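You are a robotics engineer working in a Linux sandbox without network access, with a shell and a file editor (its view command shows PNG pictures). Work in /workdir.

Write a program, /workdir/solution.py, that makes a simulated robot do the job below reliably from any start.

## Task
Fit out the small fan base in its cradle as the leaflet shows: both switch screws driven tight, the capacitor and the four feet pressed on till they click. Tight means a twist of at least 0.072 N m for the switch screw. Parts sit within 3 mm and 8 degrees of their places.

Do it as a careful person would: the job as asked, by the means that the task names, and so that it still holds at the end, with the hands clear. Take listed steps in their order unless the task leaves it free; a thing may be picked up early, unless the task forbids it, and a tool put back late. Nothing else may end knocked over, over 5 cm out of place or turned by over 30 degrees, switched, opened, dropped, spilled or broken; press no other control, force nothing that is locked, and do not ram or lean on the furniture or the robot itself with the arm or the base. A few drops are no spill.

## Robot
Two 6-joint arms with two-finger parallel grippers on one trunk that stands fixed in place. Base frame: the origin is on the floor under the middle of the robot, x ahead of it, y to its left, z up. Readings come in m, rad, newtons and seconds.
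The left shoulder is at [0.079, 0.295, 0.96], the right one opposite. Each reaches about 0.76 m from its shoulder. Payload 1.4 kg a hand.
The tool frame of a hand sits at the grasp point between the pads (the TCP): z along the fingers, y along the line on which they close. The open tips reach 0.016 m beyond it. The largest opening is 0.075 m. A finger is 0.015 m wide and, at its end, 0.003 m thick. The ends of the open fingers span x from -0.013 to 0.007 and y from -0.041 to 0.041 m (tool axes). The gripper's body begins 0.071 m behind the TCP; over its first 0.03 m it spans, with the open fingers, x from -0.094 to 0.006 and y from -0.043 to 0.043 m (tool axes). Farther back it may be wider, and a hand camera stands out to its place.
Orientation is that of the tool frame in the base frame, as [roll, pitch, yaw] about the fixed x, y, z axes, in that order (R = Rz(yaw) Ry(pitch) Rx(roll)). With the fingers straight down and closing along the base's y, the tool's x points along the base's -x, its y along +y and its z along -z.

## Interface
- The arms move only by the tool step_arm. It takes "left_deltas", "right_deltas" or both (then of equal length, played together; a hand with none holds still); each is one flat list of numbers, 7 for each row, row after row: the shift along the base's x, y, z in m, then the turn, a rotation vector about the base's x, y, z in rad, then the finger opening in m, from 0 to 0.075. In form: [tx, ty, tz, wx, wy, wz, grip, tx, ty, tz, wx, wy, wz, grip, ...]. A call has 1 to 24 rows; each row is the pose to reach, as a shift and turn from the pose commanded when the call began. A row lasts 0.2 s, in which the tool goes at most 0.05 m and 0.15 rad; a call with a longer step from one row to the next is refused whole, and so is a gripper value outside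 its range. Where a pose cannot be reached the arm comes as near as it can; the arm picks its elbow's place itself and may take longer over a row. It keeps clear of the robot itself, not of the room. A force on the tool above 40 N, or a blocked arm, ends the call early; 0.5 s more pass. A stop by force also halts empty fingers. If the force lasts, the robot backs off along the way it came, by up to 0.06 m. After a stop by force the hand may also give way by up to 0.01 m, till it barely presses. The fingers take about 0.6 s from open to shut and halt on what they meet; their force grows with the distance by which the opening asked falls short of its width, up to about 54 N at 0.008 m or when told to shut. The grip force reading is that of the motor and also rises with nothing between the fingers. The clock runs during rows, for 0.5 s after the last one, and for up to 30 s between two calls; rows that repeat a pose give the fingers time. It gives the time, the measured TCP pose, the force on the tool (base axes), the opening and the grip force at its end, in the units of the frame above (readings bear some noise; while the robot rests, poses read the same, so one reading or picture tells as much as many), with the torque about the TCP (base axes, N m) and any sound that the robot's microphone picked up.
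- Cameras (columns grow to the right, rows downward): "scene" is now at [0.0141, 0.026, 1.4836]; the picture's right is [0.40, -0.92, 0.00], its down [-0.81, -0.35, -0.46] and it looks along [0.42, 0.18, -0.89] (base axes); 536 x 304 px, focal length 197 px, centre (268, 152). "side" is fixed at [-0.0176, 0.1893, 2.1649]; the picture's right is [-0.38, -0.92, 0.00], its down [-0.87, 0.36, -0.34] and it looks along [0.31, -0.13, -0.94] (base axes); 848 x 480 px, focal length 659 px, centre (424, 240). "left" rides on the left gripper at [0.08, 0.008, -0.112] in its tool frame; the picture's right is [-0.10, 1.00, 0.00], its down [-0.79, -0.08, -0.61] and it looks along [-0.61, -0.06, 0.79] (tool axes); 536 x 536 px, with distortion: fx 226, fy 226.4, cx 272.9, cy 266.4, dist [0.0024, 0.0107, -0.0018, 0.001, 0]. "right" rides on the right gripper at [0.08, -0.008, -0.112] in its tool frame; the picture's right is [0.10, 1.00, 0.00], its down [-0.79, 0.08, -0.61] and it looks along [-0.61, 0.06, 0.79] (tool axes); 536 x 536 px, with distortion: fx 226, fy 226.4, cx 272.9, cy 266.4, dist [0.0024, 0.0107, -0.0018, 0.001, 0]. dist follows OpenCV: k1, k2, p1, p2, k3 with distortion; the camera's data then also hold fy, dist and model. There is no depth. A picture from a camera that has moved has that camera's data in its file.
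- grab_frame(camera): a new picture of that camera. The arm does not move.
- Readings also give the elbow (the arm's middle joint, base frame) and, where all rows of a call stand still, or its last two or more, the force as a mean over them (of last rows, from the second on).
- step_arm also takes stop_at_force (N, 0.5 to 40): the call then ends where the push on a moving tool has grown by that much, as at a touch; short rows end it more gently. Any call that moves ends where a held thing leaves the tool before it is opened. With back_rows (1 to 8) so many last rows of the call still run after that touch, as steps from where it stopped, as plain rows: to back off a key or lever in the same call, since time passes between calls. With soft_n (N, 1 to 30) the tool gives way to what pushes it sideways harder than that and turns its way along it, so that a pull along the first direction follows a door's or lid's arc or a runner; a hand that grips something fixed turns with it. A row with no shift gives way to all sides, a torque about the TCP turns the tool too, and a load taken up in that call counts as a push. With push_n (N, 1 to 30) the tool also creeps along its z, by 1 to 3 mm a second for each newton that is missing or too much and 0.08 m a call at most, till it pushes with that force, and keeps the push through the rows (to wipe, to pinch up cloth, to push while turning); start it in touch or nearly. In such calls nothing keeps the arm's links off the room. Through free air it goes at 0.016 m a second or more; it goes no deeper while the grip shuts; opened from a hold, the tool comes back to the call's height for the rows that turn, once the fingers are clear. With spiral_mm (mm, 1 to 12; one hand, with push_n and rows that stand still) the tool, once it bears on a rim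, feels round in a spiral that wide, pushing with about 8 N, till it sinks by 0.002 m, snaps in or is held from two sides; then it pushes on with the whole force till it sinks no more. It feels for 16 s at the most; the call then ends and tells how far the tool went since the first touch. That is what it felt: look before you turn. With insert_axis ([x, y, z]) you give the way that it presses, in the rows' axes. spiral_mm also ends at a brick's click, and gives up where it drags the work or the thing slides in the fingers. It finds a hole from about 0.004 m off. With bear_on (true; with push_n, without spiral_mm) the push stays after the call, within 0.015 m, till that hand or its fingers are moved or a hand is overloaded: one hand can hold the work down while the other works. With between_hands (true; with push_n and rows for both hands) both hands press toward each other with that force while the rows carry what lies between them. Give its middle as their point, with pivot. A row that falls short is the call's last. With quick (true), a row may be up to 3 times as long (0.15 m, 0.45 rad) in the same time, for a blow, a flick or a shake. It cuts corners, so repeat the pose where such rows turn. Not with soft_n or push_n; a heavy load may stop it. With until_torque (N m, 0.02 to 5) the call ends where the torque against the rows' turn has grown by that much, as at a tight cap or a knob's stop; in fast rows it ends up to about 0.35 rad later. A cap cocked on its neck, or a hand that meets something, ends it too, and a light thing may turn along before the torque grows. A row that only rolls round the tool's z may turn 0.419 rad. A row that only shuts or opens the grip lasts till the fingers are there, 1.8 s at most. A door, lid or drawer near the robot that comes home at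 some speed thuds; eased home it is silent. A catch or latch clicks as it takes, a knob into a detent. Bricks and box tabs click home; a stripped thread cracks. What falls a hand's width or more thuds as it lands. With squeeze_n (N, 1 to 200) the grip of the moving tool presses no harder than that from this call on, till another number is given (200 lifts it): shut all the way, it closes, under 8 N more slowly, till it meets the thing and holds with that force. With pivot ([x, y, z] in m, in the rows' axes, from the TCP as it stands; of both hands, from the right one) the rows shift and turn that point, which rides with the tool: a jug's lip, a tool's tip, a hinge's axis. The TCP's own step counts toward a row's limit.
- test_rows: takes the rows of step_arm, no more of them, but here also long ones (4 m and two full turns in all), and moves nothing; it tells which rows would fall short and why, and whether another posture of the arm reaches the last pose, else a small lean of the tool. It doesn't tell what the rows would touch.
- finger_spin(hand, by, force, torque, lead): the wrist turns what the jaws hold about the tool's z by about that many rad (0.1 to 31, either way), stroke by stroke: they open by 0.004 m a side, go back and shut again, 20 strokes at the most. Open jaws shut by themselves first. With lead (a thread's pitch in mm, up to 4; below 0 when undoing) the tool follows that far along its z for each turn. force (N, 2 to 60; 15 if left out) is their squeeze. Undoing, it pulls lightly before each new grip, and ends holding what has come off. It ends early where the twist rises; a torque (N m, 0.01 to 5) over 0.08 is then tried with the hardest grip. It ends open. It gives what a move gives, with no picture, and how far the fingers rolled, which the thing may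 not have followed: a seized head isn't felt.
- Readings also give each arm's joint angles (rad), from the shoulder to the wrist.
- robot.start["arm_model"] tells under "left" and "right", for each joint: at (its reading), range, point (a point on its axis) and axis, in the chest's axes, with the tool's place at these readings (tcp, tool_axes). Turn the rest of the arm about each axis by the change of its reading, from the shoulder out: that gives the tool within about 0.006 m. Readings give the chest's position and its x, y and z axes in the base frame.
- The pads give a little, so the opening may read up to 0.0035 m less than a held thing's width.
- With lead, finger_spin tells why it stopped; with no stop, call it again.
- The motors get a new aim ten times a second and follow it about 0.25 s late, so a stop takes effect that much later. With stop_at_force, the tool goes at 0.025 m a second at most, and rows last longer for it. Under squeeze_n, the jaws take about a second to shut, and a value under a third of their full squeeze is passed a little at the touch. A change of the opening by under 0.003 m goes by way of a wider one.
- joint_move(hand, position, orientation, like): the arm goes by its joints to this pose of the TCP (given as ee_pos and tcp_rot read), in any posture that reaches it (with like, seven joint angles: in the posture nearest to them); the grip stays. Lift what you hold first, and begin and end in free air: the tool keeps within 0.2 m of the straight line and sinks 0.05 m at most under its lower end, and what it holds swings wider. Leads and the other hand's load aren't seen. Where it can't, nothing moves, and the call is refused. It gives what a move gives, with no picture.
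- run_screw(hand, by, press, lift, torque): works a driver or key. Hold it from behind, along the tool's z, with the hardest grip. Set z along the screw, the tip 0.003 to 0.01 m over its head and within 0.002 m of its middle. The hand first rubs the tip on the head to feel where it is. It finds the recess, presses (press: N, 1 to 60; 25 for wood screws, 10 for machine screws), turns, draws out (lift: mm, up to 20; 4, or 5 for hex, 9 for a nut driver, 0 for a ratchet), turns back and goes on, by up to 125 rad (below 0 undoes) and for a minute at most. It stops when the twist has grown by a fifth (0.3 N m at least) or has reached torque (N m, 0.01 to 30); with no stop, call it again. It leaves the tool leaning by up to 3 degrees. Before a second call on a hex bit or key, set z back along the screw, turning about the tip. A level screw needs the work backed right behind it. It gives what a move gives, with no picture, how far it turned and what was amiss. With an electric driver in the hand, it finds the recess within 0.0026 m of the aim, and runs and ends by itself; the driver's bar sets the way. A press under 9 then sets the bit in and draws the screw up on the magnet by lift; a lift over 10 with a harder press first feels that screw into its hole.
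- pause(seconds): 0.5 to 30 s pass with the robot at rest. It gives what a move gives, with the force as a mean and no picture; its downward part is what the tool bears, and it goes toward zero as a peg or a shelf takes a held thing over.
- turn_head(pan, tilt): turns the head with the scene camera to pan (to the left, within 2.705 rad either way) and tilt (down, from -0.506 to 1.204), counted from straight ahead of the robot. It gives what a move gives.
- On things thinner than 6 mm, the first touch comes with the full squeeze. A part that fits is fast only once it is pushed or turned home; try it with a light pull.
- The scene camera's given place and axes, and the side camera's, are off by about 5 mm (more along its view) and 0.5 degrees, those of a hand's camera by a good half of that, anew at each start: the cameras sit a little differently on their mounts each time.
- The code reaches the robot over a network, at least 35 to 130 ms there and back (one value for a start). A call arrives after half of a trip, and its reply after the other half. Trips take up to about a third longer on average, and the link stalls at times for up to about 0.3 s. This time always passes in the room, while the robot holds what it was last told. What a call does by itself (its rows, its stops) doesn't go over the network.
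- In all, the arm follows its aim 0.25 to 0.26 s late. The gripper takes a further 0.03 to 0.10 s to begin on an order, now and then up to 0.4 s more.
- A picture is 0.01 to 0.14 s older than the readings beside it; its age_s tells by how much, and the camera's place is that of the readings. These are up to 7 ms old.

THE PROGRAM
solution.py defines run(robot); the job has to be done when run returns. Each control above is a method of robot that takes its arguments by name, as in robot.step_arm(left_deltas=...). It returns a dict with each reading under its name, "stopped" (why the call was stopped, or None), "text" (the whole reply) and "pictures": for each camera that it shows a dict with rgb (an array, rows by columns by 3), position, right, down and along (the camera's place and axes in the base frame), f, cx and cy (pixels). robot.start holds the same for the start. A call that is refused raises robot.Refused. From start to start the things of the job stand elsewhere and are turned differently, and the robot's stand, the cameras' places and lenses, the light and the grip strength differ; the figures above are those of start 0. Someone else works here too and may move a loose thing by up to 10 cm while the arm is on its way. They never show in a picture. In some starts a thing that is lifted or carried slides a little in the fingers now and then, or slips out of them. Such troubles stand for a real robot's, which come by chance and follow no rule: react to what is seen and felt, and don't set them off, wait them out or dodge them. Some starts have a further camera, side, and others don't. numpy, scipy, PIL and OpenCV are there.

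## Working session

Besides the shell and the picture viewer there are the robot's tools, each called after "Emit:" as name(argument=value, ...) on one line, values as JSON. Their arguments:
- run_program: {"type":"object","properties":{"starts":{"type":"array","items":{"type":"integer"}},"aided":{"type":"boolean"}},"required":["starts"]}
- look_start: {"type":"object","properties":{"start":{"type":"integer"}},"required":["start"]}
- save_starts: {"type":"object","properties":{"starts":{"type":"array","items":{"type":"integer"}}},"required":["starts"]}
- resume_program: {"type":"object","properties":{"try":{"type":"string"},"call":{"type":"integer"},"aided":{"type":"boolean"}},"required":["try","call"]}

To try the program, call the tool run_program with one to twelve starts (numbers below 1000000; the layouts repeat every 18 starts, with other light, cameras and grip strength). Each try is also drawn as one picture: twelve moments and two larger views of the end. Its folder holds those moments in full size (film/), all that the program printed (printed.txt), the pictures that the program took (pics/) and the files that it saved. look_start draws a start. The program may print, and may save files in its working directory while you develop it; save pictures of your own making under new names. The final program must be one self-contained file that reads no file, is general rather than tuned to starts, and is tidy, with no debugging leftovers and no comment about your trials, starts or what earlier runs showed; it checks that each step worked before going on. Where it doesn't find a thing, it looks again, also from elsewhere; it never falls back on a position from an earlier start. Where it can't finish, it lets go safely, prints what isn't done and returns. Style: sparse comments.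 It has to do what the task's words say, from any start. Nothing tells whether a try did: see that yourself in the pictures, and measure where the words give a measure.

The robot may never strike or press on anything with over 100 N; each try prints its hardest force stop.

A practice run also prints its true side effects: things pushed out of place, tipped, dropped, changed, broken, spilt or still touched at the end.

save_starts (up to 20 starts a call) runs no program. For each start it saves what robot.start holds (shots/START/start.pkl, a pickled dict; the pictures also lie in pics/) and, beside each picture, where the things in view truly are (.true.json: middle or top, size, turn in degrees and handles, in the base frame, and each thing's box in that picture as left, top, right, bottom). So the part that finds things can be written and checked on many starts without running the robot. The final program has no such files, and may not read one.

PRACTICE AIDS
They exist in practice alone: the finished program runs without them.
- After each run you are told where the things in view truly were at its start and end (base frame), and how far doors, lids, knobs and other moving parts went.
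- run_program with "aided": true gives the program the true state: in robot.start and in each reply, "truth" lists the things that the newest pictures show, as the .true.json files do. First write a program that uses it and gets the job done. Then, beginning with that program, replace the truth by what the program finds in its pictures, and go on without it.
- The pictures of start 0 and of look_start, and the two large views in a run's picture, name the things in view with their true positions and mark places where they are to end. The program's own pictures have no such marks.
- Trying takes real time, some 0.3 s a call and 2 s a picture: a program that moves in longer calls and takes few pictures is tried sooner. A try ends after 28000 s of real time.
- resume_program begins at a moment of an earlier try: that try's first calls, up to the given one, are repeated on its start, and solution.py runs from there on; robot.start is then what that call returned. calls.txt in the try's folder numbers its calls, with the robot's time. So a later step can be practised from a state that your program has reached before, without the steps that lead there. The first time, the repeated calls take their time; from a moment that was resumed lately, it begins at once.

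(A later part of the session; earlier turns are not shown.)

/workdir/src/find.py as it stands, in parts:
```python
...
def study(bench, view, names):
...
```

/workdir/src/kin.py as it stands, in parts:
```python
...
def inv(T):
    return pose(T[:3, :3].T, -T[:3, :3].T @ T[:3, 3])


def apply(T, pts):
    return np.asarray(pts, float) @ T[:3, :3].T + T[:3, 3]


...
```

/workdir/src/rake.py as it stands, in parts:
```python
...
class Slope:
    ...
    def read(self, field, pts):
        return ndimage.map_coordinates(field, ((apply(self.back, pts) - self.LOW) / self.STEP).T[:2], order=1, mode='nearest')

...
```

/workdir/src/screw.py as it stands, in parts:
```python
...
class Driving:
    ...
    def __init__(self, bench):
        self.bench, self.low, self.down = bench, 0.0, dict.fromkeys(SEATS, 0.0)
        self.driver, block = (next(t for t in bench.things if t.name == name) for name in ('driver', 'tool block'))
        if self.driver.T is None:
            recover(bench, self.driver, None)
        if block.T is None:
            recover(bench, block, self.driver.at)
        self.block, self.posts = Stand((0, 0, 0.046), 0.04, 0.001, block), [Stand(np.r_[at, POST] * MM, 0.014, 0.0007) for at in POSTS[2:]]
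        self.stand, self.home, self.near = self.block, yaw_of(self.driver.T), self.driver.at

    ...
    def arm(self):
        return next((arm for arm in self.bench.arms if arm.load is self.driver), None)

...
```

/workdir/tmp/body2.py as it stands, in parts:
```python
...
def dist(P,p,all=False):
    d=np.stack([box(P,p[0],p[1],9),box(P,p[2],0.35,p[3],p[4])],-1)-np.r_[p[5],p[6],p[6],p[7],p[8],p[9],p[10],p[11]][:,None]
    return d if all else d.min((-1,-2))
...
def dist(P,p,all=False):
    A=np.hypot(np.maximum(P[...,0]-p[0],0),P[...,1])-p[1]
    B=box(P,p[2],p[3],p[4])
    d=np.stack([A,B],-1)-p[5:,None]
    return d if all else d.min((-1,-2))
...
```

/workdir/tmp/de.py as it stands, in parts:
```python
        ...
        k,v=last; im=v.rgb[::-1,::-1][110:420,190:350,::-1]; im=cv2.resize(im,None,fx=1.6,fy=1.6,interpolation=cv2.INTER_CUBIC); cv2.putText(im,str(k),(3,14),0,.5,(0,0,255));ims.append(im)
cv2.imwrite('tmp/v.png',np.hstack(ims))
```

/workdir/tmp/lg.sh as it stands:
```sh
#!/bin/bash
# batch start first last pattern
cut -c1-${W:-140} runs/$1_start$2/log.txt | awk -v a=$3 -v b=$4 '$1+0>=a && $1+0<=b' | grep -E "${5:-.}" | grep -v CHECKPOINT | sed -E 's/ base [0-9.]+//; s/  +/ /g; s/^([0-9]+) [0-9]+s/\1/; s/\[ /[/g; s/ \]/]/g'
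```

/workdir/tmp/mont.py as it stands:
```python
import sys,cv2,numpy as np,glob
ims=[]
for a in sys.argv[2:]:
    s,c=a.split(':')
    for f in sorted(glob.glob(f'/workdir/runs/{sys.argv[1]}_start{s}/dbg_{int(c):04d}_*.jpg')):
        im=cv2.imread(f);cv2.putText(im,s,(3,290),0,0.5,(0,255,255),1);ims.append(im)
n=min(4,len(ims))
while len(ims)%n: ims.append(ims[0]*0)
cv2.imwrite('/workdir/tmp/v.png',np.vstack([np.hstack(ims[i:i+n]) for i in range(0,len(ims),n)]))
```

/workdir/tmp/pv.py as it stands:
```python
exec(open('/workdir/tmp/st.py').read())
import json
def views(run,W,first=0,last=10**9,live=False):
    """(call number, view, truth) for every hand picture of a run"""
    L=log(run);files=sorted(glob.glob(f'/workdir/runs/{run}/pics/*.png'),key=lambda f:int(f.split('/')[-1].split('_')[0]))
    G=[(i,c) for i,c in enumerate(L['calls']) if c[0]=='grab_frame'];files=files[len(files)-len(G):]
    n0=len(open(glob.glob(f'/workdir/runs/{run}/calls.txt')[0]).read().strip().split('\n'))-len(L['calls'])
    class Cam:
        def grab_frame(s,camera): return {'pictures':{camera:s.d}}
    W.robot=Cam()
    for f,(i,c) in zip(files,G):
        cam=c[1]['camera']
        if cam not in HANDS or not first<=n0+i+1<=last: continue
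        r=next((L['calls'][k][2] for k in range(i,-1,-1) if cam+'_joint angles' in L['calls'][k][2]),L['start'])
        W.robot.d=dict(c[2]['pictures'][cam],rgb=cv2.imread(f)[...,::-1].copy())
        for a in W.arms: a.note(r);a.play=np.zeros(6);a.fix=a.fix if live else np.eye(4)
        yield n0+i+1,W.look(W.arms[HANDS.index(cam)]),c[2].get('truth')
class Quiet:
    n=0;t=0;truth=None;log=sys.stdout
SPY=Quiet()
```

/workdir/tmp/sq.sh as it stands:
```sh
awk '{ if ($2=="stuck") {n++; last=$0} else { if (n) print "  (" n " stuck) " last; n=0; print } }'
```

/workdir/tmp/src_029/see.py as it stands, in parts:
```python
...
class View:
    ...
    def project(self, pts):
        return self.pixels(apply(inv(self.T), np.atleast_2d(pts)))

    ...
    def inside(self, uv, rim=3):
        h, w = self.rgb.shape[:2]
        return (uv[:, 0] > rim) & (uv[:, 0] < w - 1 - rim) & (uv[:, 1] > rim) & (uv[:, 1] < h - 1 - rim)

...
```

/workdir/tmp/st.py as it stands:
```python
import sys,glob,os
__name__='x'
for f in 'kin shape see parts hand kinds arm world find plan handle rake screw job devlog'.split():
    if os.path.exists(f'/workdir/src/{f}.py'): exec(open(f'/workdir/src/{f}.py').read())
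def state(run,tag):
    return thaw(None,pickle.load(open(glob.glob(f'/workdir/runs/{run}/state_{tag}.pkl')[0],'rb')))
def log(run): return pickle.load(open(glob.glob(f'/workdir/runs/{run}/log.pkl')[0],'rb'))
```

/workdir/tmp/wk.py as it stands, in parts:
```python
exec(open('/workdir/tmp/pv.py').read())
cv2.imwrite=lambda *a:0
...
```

```bash
cd /workdir; cat > tmp/d139.py <<'E'
exec(open('/workdir/tmp/pv.py').read())
W=state('035_start139','survey')
drv=[t for t in W.things if t.name=='driver'][0]; blk=[t for t in W.things if t.name=='tool block'][0]
print(drv.at, blk.T is not None and blk.at)
at=drv.at; W.things=[]
ims=[]
for n,v,tr in views('035_start139',W,0,80):
    uv=v.project(at)[0]
    if v.inside(v.project(at))[0] and apply(inv(v.T),at)[2]>0.05:
        ss=study(W,v,['driver','tool block'])
        print(n,v.arm.name,uv.round(),'d %.2f'%math.dist(at,v.T[:3,3]),[(s.name,s.rest,round(s.score,2),np.round(s.dbg,2).tolist(),round(math.dist(s.at,at)*1e3)) for s in ss if s.name=='driver' and math.dist(s.at,at)<0.1])
        im=v.rgb.copy();cv2.putText(im,str(n),(5,20),0,0.7,(255,0,0),2);ims.append(cv2.resize(im,(400,400)))
ims=ims[:8]
while len(ims)%4: ims.append(ims[0]*0)
cv2.imwrite('tmp/v.png',np.vstack([np.hstack(ims[i:i+4]) for i in range(0,len(ims),4)])[...,::-1])
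E
python tmp/d139.py 2>&1 | tail -20
```

```text
Traceback (most recent call last):
  File "/workdir/tmp/d139.py", line 4, in <module>
    print(drv.at, blk.T is not None and blk.at)
          ^^^^^^
  File "<string>", line 22, in at
  File "<string>", line 40, in apply
TypeError: 'NoneType' object is not subscriptable
```

View /workdir/tmp/v.png

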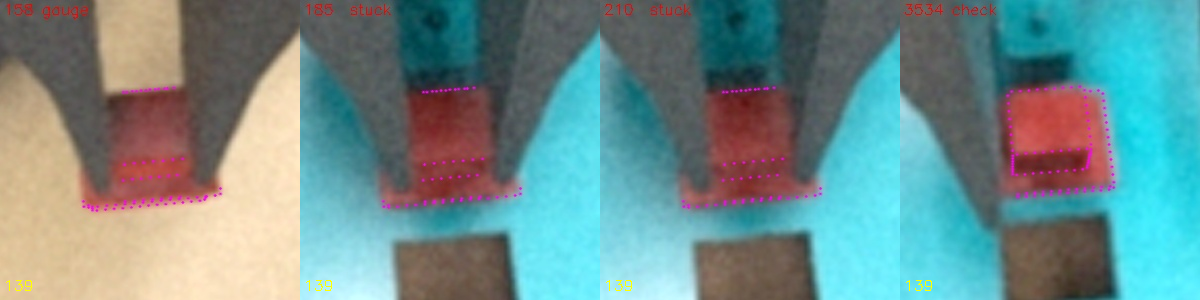

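```bash
cd /workdir; sed -i 's/^print(drv.at.*/print(blk.T is not None and blk.at)/; s/^at=drv.at;/at=apply(W.base,np.array([155,-274,71])*MM);/' tmp/d139.py; python tmp/d139.py 2>&1 | tail -20
```

```text
[ 0.8 -0.1  0.8]
8 left [178. 287.] d 0.51 []
13 left [408. 263.] d 0.46 []
15 left [199. 259.] d 0.52 []
19 left [ 29. 123.] d 0.49 []
22 left [341. 302.] d 0.55 []
24 left [344. 382.] d 0.68 []
26 left [305. 237.] d 0.37 [('driver', 0, np.float64(0.71), [0.79, 0.01, -0.17, 16.0], 1)]
34 right [268. 335.] d 0.53 []
38 right [368. 328.] d 0.49 []
40 right [422. 280.] d 0.43 []
42 right [274. 118.] d 0.31 [('driver', 0, np.float64(0.48), [0.58, 0.01, -0.17, 16.0], 7)]
44 right [240. 262.] d 0.37 []
47 right [327. 153.] d 0.23 [('driver', 0, np.float64(0.23), [0.37, 0.01, -0.19, 13.0], 6)]
54 right [262.  81.] d 0.18 []
56 right [25. 11.] d 0.23 []
62 left [332. 279.] d 0.38 []
65 right [378. 371.] d 0.40 []
69 left [427. 282.] d 0.41 []
```

View /workdir/tmp/v.png

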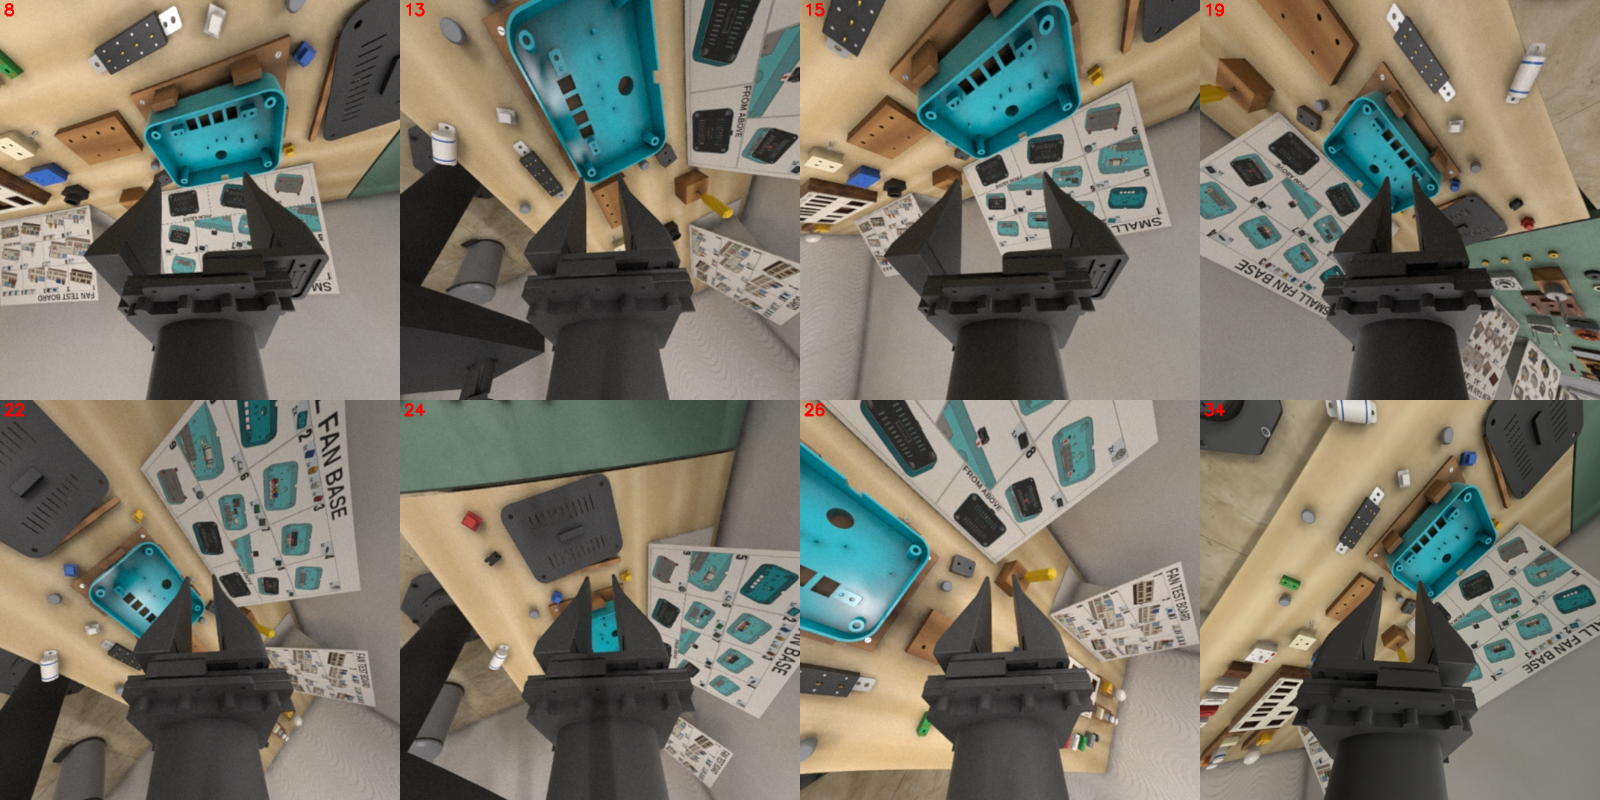

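```bash
cd /workdir; cat src/rake.py
```

```text
# ---------------------------------------------------------------- raking far parts within reach

# the far end of the switch's flange; z runs up the switch and x points away from the hand
BLADE = pose(np.c_[-EZ, EX, -EY], (0, 0.069, 0.0015))


def grip_cost(bench, thing):
    return min((grip_costs(bench, arm, thing, thing.T, 0.009)[0] + thing.kind.grips[2]).min() for arm in bench.arms)


class Slope:
    """How far a part has to slide from each place, round the other things, to where it is easily gripped."""
    STEP, LOW, CELLS = 0.005, np.array([-0.2, -0.3, 0.004]), (76, 120, 1)

    def __init__(self, bench, thing):
        self.thing, self.back = thing, inv(bench.base)
        size = thing.shape.ball[3] if thing.kind.round else 0.8 * np.linalg.norm(thing.skin[:, :2] - thing.at[:2], axis=1).max()
        grid = apply(bench.base, np.indices(self.CELLS).reshape(3, -1).T * self.STEP + self.LOW)
        room = [shape.depth(apply(inv(T), grid + EZ * z)) - 0.006 * (shape in (SCREW, FOOT))
                for shape, T in bench.solids() if T is not thing.T and shape is not SWITCH for z in (0, 0.01)]
        self.room = np.minimum(np.min(room, 0), bench.clutter.distance(grid)).reshape(self.CELLS[:2]) - size
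        away = np.min([np.linalg.norm(grid[:, :2] - arm.root[:2], axis=1) for arm in bench.arms], 0).reshape(self.room.shape)
        wall = beyond_wall(apply(self.back, grid)).reshape(self.room.shape) - size
        toll = self.STEP * (1 + 1.5 * np.clip(1 - self.room / 0.012, 0, 9) ** 2 + 30 * np.maximum(0, away - 0.68) + 30 * np.maximum(0, 0.035 - wall))
        self.way = 8 * (np.maximum(0, away - 0.54) + np.maximum(0, 0.04 - wall) + np.maximum(0, 0.015 - self.room))
        for _ in range(90):
            self.way = np.minimum.reduce([self.way] + [ndimage.minimum_filter(self.way, footprint=near) + toll * length for near, length in
                                                       ((ndimage.generate_binary_structure(2, 1), 1), (np.ones((3, 3)), 1.4))])
        self.left = self.read(self.way, [thing.at])[0]

    def read(self, field, pts):
        return ndimage.map_coordinates(field, ((apply(self.back, pts) - self.LOW) / self.STEP).T[:2], order=1, mode='nearest')

    def ways(self):
        """Straight slides that help: the direction, the lengths that are free, and what is left after each."""
        at, lengths = self.thing.at, np.arange(0, 0.051 if self.thing.kind.round else 0.071, 0.01)
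        for angle in np.arange(24) * math.pi / 12:
            line = at + np.outer(lengths, (math.cos(angle), math.sin(angle), 0))
            room, left = self.read(self.room, line), self.read(self.way, line)
            n = np.cumprod(room > min(0, room[0] - 0.002)).sum()
            if left[:n].min() < left[0] - 0.006:
                n = left[:n].argmin() + 1
                yield angle, lengths[:n], left[:n] - left[0]


class Stroke:
    """The blade is let down at the start, and goes along the way: over the gap to the thing, and then on by the length."""

    def __init__(self, cost, thing, start, way, gap, length):
        self.cost, self.thing, self.start, self.way, self.gap, self.length = cost, thing, start, way, gap, length


def best_stroke(bench, arm, held, slope):
    """The best way to push or pull the part with the switch held so; None if there is none."""
    thing, switch = slope.thing, next(t for t in bench.things if t.shape is SWITCH)
    G, best, hull = inv(held @ BLADE), None, apply(thing.T, thing.shape.hull)
    pts = apply(held, SWITCH.skin)
    balls = np.vstack([hand_balls(27, arm.side), np.c_[pts, np.zeros(len(pts))]])
    saved, switch.T = switch.T, None
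    for angle, lengths, gains in slope.ways():
        way, starts, costs, gaps = np.array([math.cos(angle), math.sin(angle), 0]), [], [], []
        for pulled, skew, lean, aside in itertools.product((0, 1), np.radians(np.arange(-45, 46, 15)), (-0.45, -0.3, -0.15, 0, 0.15), (0, -0.005, 0.005)):
            turn = flat(0, 0, 0, angle + skew + math.pi * pulled)
            ahead = turn[:3, 0] * (1 - 2 * pulled)
            behind = np.max((thing.at - hull) @ ahead + (hull[:, 2] - TABLE) * np.maximum(0, lean * (2 * pulled - 1)))
            gap = 0.007 + 0.013 * (pulled and hull[:, 2].max() > TABLE + 0.02)
            at = np.r_[thing.at[:2], TABLE] + turn[:3, 1] * aside - (ahead + way) / (1 + ahead @ way) * behind - way * gap
            starts.append(pose(turn[:3, :3] @ rot(-EY * lean), at))
            costs.append((skew / 0.45) ** 2 + (lean / 0.4) ** 2 + (aside / 0.006) ** 2)
            gaps.append(gap)
        starts, costs, gaps = np.array(starts), np.array(costs), np.array(gaps)
        # the way down, and then along, a little above the bench
        moves = np.array([[EZ * 0.045, EZ * 0.022, EZ * 0.006] + [EZ * 0.006 + way * (gap + s) for s in lengths] for gap in gaps])
        tools = np.repeat((starts @ G)[:, None], moves.shape[1], 1)
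        tools[..., :3, 3] += moves
        q, spare = arm.reach(tools.reshape(-1, 4, 4))
        ok = np.cumprod(spare.reshape(tools.shape[:2]) > 0.04, 1) > 0
        ok[~ok[:, 4]] = False
        room = np.zeros(ok.shape)
        for k in range(ok.shape[1]):
            if ok[:, k].any():
                room[ok[:, k], k] = bench.room(arm, tools[ok[:, k], k], balls, but=thing if k > 2 else None, alone=True)
                ok[:, k:] &= room[:, k:k + 1] > 0.002
        tight = np.maximum.accumulate(3 * np.maximum(0, 1 - room / 0.006) ** 2 + 6 * np.maximum(0, 0.85 - q[:, 2].reshape(ok.shape)) ** 2, 1)
        total = np.where(ok[:, 3:] & (gains < -0.006), costs[:, None] + tight[:, 3:] + np.maximum(gains, -0.08) * 100, np.inf)
        k, n = np.unravel_index(total.argmin(), total.shape)
        if total[k, n] < (best.cost if best else np.inf):
            best = Stroke(total[k, n], thing, starts[k], way, gaps[k], lengths[n])
            best.dbg = (math.degrees(wrap(angle - yaw_of(bench.base))), lengths[n] * 1e3, math.degrees(wrap(yaw_of(starts[k]) - angle)), -math.degrees(math.asin(-starts[k][2, 0])), costs[k], tight[k, 3 + n], gains[n] * 1e3)
    switch.T = saved
    return best


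def rake(bench, arm, stroke):
    """Make the stroke, and find the part again."""
    switch, thing, way = arm.load, stroke.thing, stroke.way

    def tool(height, along=0.0):
        return shifted(stroke.start, EZ * height + way * along) @ inv(switch.held @ BLADE)

    def tip():
        return (switch.held @ BLADE)[:3, 3]

    def blade(tag=None):
        view = watch_load(bench.look(arm))
        at = apply(arm.tool(), tip()) - stroke.start[:3, 3]
        if tag:
            say(tag, 'along %.0f aside %.1f z %.1f' % (at @ way * 1e3, at @ np.cross(EZ, way) * 1e3, at[2] * 1e3), 'base %.2f' % view.share, tru(thing.name.split()[-1], thing.at), tru('switch'),
                pic=(view, SWITCH, view.load) if tag != ' draw' else None)
        return at

    def watched(height):
        blade()
        return tool(height)

    bench.park(arm.partner)
    if not bench.travel(arm, arm.solve(tool(0.045))[0]):
        return
    arm.follow([arm.solve(watched(0.035))[0]], pace=0.3)
    aim(arm, lambda: watched(0.028), tip(), 0.004, 2.5, 60, 100, 5)
    arm.follow([arm.solve(tool(0.01))[0]], pace=0.3)
    aim(arm, lambda: watched(0), tip(), 0.006, 2.5, 60, 100, 5)
    arm.dip(blade(' over')[2] + 0.001)
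    stops = np.linspace(0, stroke.gap + stroke.length, int((stroke.gap + stroke.length) / 0.02) + 2)
    pull, at = way * 0.5 - EZ * 0.8, blade(' down')
    for start, stop in zip(stops, stops[1:]):
        arm.shake([arm.solve(tool(0, s))[0] for s in (start, stop, stop)], [0.9] * 8, pull, tip())
        at = blade(' draw')
        pull -= np.clip(60 * (at - way * stop), -0.4, 0.4) * (1, 1, at[2] > 0.002)
    clear = arm.solve(shifted(arm.tool(), EZ * 0.006 - way * 0.005))[0]
    arm.follow([clear, bench.raised(arm, clear, 0.02), bench.raised(arm, clear, 0.04)], pace=0.3)
    recover(bench, thing, thing.at + way * (at @ way - stroke.gap))
    say('raked', thing.name, thing.rest, apply(inv(bench.base), thing.at)[:2] * 1e3, thing.at, tru(thing.name.split()[-1], thing.at))


def fetch_rake(bench, arm, switch, costs):
    """True if the hand gets the switch by a grip that serves for raking."""
    goals = [(costs if other is arm else costs + np.inf, [None] * len(costs), np.zeros(len(costs))) for other in bench.arms]
    for _ in range(6):
        seek_lost(bench, SEATS[4:5])
        move = next_move(bench, switch, goals)
        if move is None and not switch.rest and np.isfinite(grip_cost(bench, switch)):
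            break
        if move is None or move.rest is not None:
            carry_out(bench, switch, move or any_move(bench, switch))
        else:
            bench.park(arm.partner)
            if take(bench, move, switch):
                return True
    return False


def gather(bench, seats):
    """Draw the parts for these seats to where a hand can grip them, if none can where they lie. The switch serves as a rake."""
    switch = next(t for t in bench.things if t.shape is SWITCH)
    if switch.fitted:
        return
    G, _, own = switch.kind.grips
    B = inv(BLADE) @ G
    costs = np.where((B[:, 2, 3] > 0.1) & (B[:, 1, 1] > 0.9) & (B[:, 0, 2] > 0), ((B[:, 2, 2] + 0.25) / 0.15) ** 2, np.inf)
    usual, holder = inv(G[(costs + own).argmin()]), None
    far = [t for t in bench.things if t is not switch and not t.fitted and any(t.name == seat.name for seat in SEATS)]
    tries, able = dict.fromkeys(far, 0), list(bench.arms)

    def strokes(things):
        return [(stroke.cost + 3 * (arm is not holder) + 10 * slope.left, arm, stroke) for slope in [Slope(bench, t) for t in things]
                for arm in able for stroke in [best_stroke(bench, arm, switch.held if arm is holder else usual, slope)] if stroke]

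    for _ in range(24):
        bench.mind_time()
        seek_lost(bench, [*seats, SEATS[4]])
        for arm in bench.arms:
            arm.fix = np.eye(4)
        far = [t for t in far if t.T is not None and tries[t] < 10 and grip_cost(bench, t) > (5 if tries[t] else 7)]
        due = [t for t in far if any(t.name == seat.name for seat in seats)]
        options = due and (strokes(due) or strokes([t for t in far if t not in due]))
        if not options:
            break
        _, arm, stroke = min(options, key=lambda option: option[0])
        say('stroke', stroke.thing.name, arm.name, 'cost %.1f' % stroke.cost, np.array(stroke.dbg), [t.name for t in far])
        tries[stroke.thing] += 1
        try:
            if arm is holder:
                rake(bench, arm, stroke)
            else:
                lay_down(bench, holder)
                if not fetch_rake(bench, arm, switch, costs):
                    able.remove(arm)
        except Dropped:
            look_for_dropped(bench, next(arm for arm in bench.arms if arm.load))
        except Missing:
            lay_down(bench, next((arm for arm in bench.arms if arm.load), None))
        holder = next((arm for arm in bench.arms if arm.load), None)
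    lay_down(bench, holder)


def lay_down(bench, arm):
    thing = arm and arm.load
    if thing and not put_aside(bench, arm):
        recover(bench, thing, thing.at)
```

```bash
cd /workdir; W=190 tmp/lg.sh 035 153 0 5000 "move|take|IN |set down|EXC|STEP|stuck|GIVEN|check|confirm|DROPPED|held|search|push home|pushed|gauge|blocked|arrived|winding" | tmp/sq.sh | awk 'f||/STEP 15/{f=1;print}' | head -30; echo; W=190 tmp/lg.sh 035 153 0 5000 "relay|direct|first|take driver|in hand|stood|depth|EXC|MISHAP|TIGHT|sight|block " | head -70
```

```text
1964 STEP 15
1964 STEP 16
1964 move plate left cost 0.6 tilt 15 None 0.0 
1967 confirm plate share 0.82 presence 1.00 [0.3 2.1 1.3]
1975 take plate left q2 1.60 slack 24 room 12 off 0.8 n 2 [-0.3 -0.6 0.1 -8.6 -23.2 7.6] gap 13.2 of 14.0 share 0.84
1977 gauge share 0.85 n 186 [0. -0.1 -0.1 -2.5 -0.5 -6.5]
  (5 stuck) 2055 stuck [-6.8 -6.1 -1.1] xyz [1.1 -1.7 1.9] TRUE [12, -1, 2] tilt 1
2060 gauge share 0.86 n 185 [0.1 -0.2 -0.1 -13.8 -13.7 -1.5]
  (8 stuck) 2179 stuck [1.7 -3.5 -2.9] xyz [-0.3 0.9 2.1] TRUE [11, 1, 2] tilt 1
2181 EXC there is no place to lay down the plate
2181 EXC there is no place to lay down the plate
2181 EXC there is no place to lay down the plate
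2181 EXC there is no place to lay down the plate
2181 GIVEN UP
2184 STEP 17
2184 move foot left cost 0.3 tilt 12 None 0.0 
2186 confirm foot share 0.79 presence 1.00 [-0.1 -1.4 0.1]
2194 take foot left q2 2.19 slack 24 room 12 off 0.7 n 2 [0. -0.3 0.7 -0.3 -6.8 -0.1] gap 18.5 of 20.0 share 0.71
2196 gauge share 0.90 n 48 [0.3 -0. 0.2 2.2 0.3 0.5]
2224 IN foot attempt 0
2227 STEP 18
2227 move foot left cost 0.3 tilt 12 None 0.0 
2230 confirm foot share 0.90 presence 0.99 [-1.8 2.1 0.1]
2246 take foot left q2 1.24 slack 24 room 12 off 0.2 n 6 [0.1 -0. -0.1 -5.7 6.6 3.5] gap 18.5 of 20.0 share 0.76
2248 gauge share 0.81 n 48 [-0.1 0. -0. 1.1 0.8 0.3]
2285 IN foot attempt 0
2288 STEP 19
2288 move foot left cost 0.4 tilt 18 None 0.0 
2290 confirm foot share 0.74 presence 1.00 [0.95 -0.29 -0.51]
2300 take foot left q2 0.96 slack 24 room 12 off 0.9 n 3 [0. 1. -0. -1.2 -9. 3.8] gap 18.5 of 20.0 share 0.79

357 first left 48.0 0.1 [56.9 -43.1]
359 block share 0.92 n 183 [-1.6 -0.5 -0.6]
359 sight share 0.93 n 87 lean [-15.7 15.5] tip z 744.9 [([0.658, 0.373, 0.811], -35.0, 1)]
361 block share 0.98 n 242 [1.5 0.4 -0.3]
361 sight share 0.93 n 96 lean [-15.2 16.6] tip z 744.8 [([0.658, 0.373, 0.811], -35.0, 1)]
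363 block share 0.86 n 251 [-1.8 0.4 -1.1]
363 sight share 0.82 n 97 lean [-15. 18.5] tip z 743.7 [([0.658, 0.373, 0.811], -35.0, 1)]
365 block share 0.85 n 240 [2.3 1.1 2.4]
365 sight share 0.91 n 97 lean [-19.4 14.] tip z 745.8 [([0.658, 0.373, 0.811], -35.0, 1)]
366 take driver left off 0.4 gap 22.0 [([0.658, 0.372, 0.812], -35.0, 1)]
367 block share 0.83 n 249 [-0.17 -0.71 -0.19]
369 in hand share 0.76 [-0.09 0.01 -0.21 0.22 -0.01 -0.] grip [-1.2 0. 0. -0. 2.6 -0.] [([0.655, 0.372, 0.861], -35.0, 0)]
369 relay [-56. -81. 76.8] left 29.999999999999993 0.1
384 depth [-0.3 -0. -12.9] []
386 depth [1.8 1.5 -14.2] []
389 stood deep 14.2 yaw off home 60 []
391 sight share 0.87 n 109 lean [-162.1 -42.] tip z 804.1 []
393 sight share 0.85 n 112 lean [-153.6 -37.3] tip z 803.1 []
395 sight share 0.91 n 116 lean [-141.9 -37.1] tip z 802.5 []
397 sight share 0.84 n 116 lean [-136.1 -33.4] tip z 802.2 []
399 sight share 0.84 n 115 lean [-136.5 -34.9] tip z 802.2 []
401 sight share 0.83 n 116 lean [-139.1 -37.] tip z 802.4 []
402 take driver left off 0.4 gap 22.0 []
405 in hand share 0.69 [-0. 0.5 -0.1 5.9 -0.1 -0.] grip [0.7 0. -0. -0. -4.9 0.] []
881 TIGHT 25 down 6.4
1395 TIGHT 25 down 7.5
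1397 block share 0.95 n 206 [-1. 0.1 1.4]
1397 relay back [-56. -81. 76.8] left 48.0 0.1
1416 depth [-0.7 0.1 -10.9] []
1418 depth [0.6 0.3 -16.1] []
1420 depth [0.9 0.3 -16.] []
1423 stood deep 16.0 yaw off home 60 []
1425 sight share 0.73 n 107 lean [-143. -37.7] tip z 802.7 []
1427 sight share 0.83 n 122 lean [-136.8 -25.2] tip z 802.5 []
1429 sight share 0.88 n 123 lean [-133.2 -16.9] tip z 802.3 []
1431 sight share 0.88 n 123 lean [-133.8 -16.] tip z 802.4 []
1433 sight share 0.88 n 123 lean [-134.1 -22.] tip z 802.5 []
1435 sight share 0.93 n 123 lean [-133.4 -20.2] tip z 802.4 []
1437 sight share 0.89 n 123 lean [-134. -20.6] tip z 802.4 []
1438 take driver left off 0.8 gap 20.2 []
1441 in hand share 0.91 [-0.1 0.3 -0.2 4.4 -0.2 0.] grip [0.2 -0. -0.6 -4.7 -77.7 4.6] []
1443 block share 0.95 n 191 [-0.4 -0.2 -1.6]
1445 block share 0.94 n 203 [1.3 -0.7 1.2]
1447 block share 0.91 n 203 [0.64 0.03 0.97]
1449 block share 0.99 n 191 [-1.3 -0.1 -2.3]
1451 block share 0.93 n 195 [-0.28 -0.12 -0.24]
1453 block share 0.91 n 198 [0.17 -0.11 0.23]
1455 block share 0.91 n 198 [-0.3 -0.09 -0.3]
1457 block share 0.91 n 198 [0.04 0.05 0.03]
1459 block share 0.94 n 201 [0.54 0.23 0.56]
1461 block share 0.96 n 191 [-0.15 0.63 0.64]
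1463 block share 0.93 n 195 [0.56 0.45 0.6]
1465 block share 0.94 n 195 [-1.1 -0.3 -1.8]
1467 block share 0.95 n 194 [0.16 0.01 0.13]
1469 block share 0.94 n 195 [0.63 -0.15 0.34]
1471 block share 0.92 n 201 [-0.05 -0.77 0.21]
1473 block share 0.94 n 194 [-0.22 0.49 0.62]
1475 block share 0.93 n 194 [0.55 0.18 0.55]
1477 block share 0.95 n 193 [-1. -0.1 -2.2]
1479 block share 0.94 n 196 [0.47 -0.11 0.57]
1481 block share 0.94 n 195 [-0.3 0.09 -0.26]
1485 block share 0.93 n 200 [0. -0.6 -1.]
1485 depth [-5.3 -0.4 -0.] [([0.652, 0.371, 0.851], -21.0, 1)]
1487 block share 0.95 n 201 [0.2 -0.6 1.3]
1489 block share 0.97 n 187 [0.4 0.8 1.2]
1491 block share 0.95 n 194 [0.45 -0.05 0.65]
1493 block share 0.95 n 193 [-0.27 -0.11 -0.25]
1495 block share 0.96 n 194 [0.14 0.16 0.05]
1497 block share 0.96 n 195 [-0.21 0.16 -0.28]
1499 block share 0.96 n 196 [-0.3 -0.8 -1.1]
```

```bash
cd /workdir; W=150 tmp/lg.sh 035 153 1978 2110 | head -48; python tmp/mont.py 035 153:1977 153:2055 153:2179; W=150 tmp/lg.sh 035 153 1485 1780 "depth|EXC|point|stood" | tr '\n' ';' | sed 's/(\[0\./(/g' | cut -c1-3500
```

```text
1988 aim 0.7 n 3 q2 1.71 [1.8 0.8 7.2] aside [0. 0.]
1990 dip [2.5 3.2 0.3] xyz [0.1 0.7 2.2] TRUE [12, 1, 3] tilt 0
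1992 shaken [-1.3 -3.6 0.9] xyz [0.2 1. 1.7] TRUE [12, 1, 2] tilt 1
1993 stuck [-1.1 -3.6 0.7] xyz [0.2 1. 1.7] TRUE [12, 1, 2] tilt 1
1995 SLID share 0.77 was 0.38 n 185 [-0.7 -0.2 1.2 -11.5 0.9 3.9]
2001 aim 0.8 n 3 q2 1.70 [2.5 -0.1 6.7] aside [0.45 -0.62]
2003 dip [-4. 0.5 -1.] xyz [0.7 -0.9 1.7] TRUE [12, -1, 2] tilt 1
2005 shaken [-8.4 0.1 0.] xyz [0.7 -1.3 1.3] TRUE [12, -1, 2] tilt 1
2006 stuck [-8.8 0.2 -0.] xyz [0.7 -1.3 1.4] TRUE [12, -1, 2] tilt 1
2012 aim 0.8 n 2 q2 1.71 [0.9 1. 5.5] aside [-0.44 0.63]
2014 dip [7.5 -1.2 -0.3] xyz [-1.4 1. 2.4] TRUE [10, 1, 3] tilt 0
2016 shaken [6.6 -2.6 -1.1] xyz [-1.6 1. 2.4] TRUE [10, 1, 3] tilt 0
2017 stuck [6.6 -2.6 -1.1] xyz [-1.6 1. 2.4] TRUE [10, 1, 3] tilt 0
2031 aim 0.7 n 6 q2 1.69 [2.3 0.8 6.8] aside [0.72 0.07]
2033 dip [2.6 2.8 -2.8] xyz [0.6 0.9 3.1] TRUE [12, 1, 3] tilt 0
2035 shaken [-0.7 -5.7 -2.2] xyz [0.4 0.9 2.3] TRUE [13, 1, 3] tilt 0
2036 stuck [-0.6 -5.7 -2.2] xyz [0.4 0.9 2.1] TRUE [13, 1, 3] tilt 0
2050 aim 0.8 n 6 q2 1.70 [2. -0.5 6.9] aside [0.7 -1.5]
2052 SLID share 0.78 was 0.43 n 186 [-0.5 -0.2 0.4 -9.2 -7.4 0.6]
2052 dip [-3.3 -7.8 -2.3] xyz [1.1 -1.5 2.1] TRUE [12, -1, 2] tilt 1
2054 shaken [-6.6 -6. -1.2] xyz [1.1 -1.6 1.9] TRUE [12, -1, 2] tilt 1
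2055 stuck [-6.8 -6.1 -1.1] xyz [1.1 -1.7 1.9] TRUE [12, -1, 2] tilt 1
2060 gauge share 0.86 n 185 [0.1 -0.2 -0.1 -13.8 -13.7 -1.5]
2067 aim 0.9 n 1 q2 1.69 [1.8 1. 7.] aside [0. 0.]
2069 dip [6.4 1.9 -1.2] xyz [0.5 0.7 2.] TRUE [13, 1, 3] tilt 0
2071 shaken [3.7 -6.8 -1.] xyz [0.3 1.2 1.5] TRUE [12, 2, 2] tilt 1
2072 stuck [3.9 -6.6 -1.] xyz [0.2 1.2 1.4] TRUE [12, 2, 2] tilt 1
2080 aim 1.0 n 3 q2 1.70 [1.4 0.2 6.2] aside [-0.72 -0.07]
2082 dip [-3.8 -3.4 1.5] xyz [0.4 -0.8 2.] TRUE [12, 0, 2] tilt 1
2084 shaken [-5.9 -3.5 1.9] xyz [0.2 -0.6 2.] TRUE [12, 0, 2] tilt 1
2085 stuck [-5.6 -3.4 1.8] xyz [0.2 -0.6 2.] TRUE [12, 0, 2] tilt 1
2089 SLID share 0.75 was 0.42 n 186 [-0.3 0.1 1.2 4.7 -8.6 -1.4]
2099 aim 0.7 n 6 q2 1.71 [2.7 -0.1 6.6] aside [0.83 -0.71]
2101 dip [-4.5 -5.4 -1.7] xyz [1.1 -0.7 1.6] TRUE [13, 0, 2] tilt 1
2103 shaken [-7.4 -4.2 -1.3] xyz [1.2 -0.7 1.3] TRUE [13, 0, 2] tilt 1
2104 stuck [-7.4 -4.3 -1.1] xyz [1.2 -0.7 1.3] TRUE [13, 0, 2] tilt 1
1485 depth [-5.3 -0.4 -0.] [(652, 0.371, 0.851], -21.0, 1)];1497 point 4.3 n 5 q2 1.18 [-3.3 -0.5 -0.5];1509 point 4.5 n 5 q2 1.16 [-3.7 -0.5 0.9];1521 point 4.3 n 5 q2 1.18 [-3.2 -0.4 3.7];1525 depth [-4.6 -0.6 -0.1] [(653, 0.371, 0.851], -21.0, 0)];1539 point 5.1 n 6 q2 1.24 [-4.4 -0.6 0.1];1553 point 4.1 n 6 q2 1.23 [-3.2 -0.2 -0.];1567 point 4.6 n 6 q2 1.23 [-3.8 -0.4 -0.];1571 depth [-5.4 -0.7 -0.1] [(651, 0.371, 0.851], -20.0, 1)];1583 point 4.2 n 5 q2 1.19 [-3.3 -0.4 -0.1];1595 point 5.1 n 5 q2 1.22 [-4.4 -0.6 -0.];1609 point 4.5 n 6 q2 1.20 [-3.7 -0.6 0.];1613 depth [-2.8 -0.1 -0.1] [(654, 0.371, 0.851], -21.0, 0)];1625 point 4.1 n 5 q2 1.21 [-3.2 -0.3 -0.];1637 point 3.9 n 5 q2 1.20 [-3. -0.4 1.9];1649 point 4.3 n 5 q2 1.18 [-3.4 -0.5 -0.1];1653 depth [-6.4 -1.1 -0.1] [(651, 0.37, 0.851], -21.0, 0)];1667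 point 3.3 n 6 q2 1.16 [-2.1 -0.1 3.8];1681 point 4.8 n 6 q2 1.17 [-4.1 -0.4 0.1];1693 point 3.9 n 5 q2 1.16 [-2.8 -0.4 3.3];1697 depth [-3.1 -0.4 -0.2] [(654, 0.371, 0.851], -20.0, 1)];1707 point 4.5 n 4 q2 1.22 [-3.6 -0.6 2.7];1717 point 3.7 n 4 q2 1.20 [-2.7 -0.3 -0.1];1729 point 2.7 n 5 q2 1.22 [-1.4 -0.3 0.7];1733 depth [-5.7 -1. -0.2] [(651, 0.37, 0.851], -21.0, 0)];1747 point 5.2 n 6 q2 1.14 [-4.4 -0.5 -1.1];1761 point 4.3 n 6 q2 1.13 [-3.4 -0.5 -0.2];1775 point 4.0 n 6 q2 1.13 [-3.1 -0.4 1.6];1779 depth [-3. -1.5 -0.6] [(655, 0.37, 0.851], -21.0, 1)];
```

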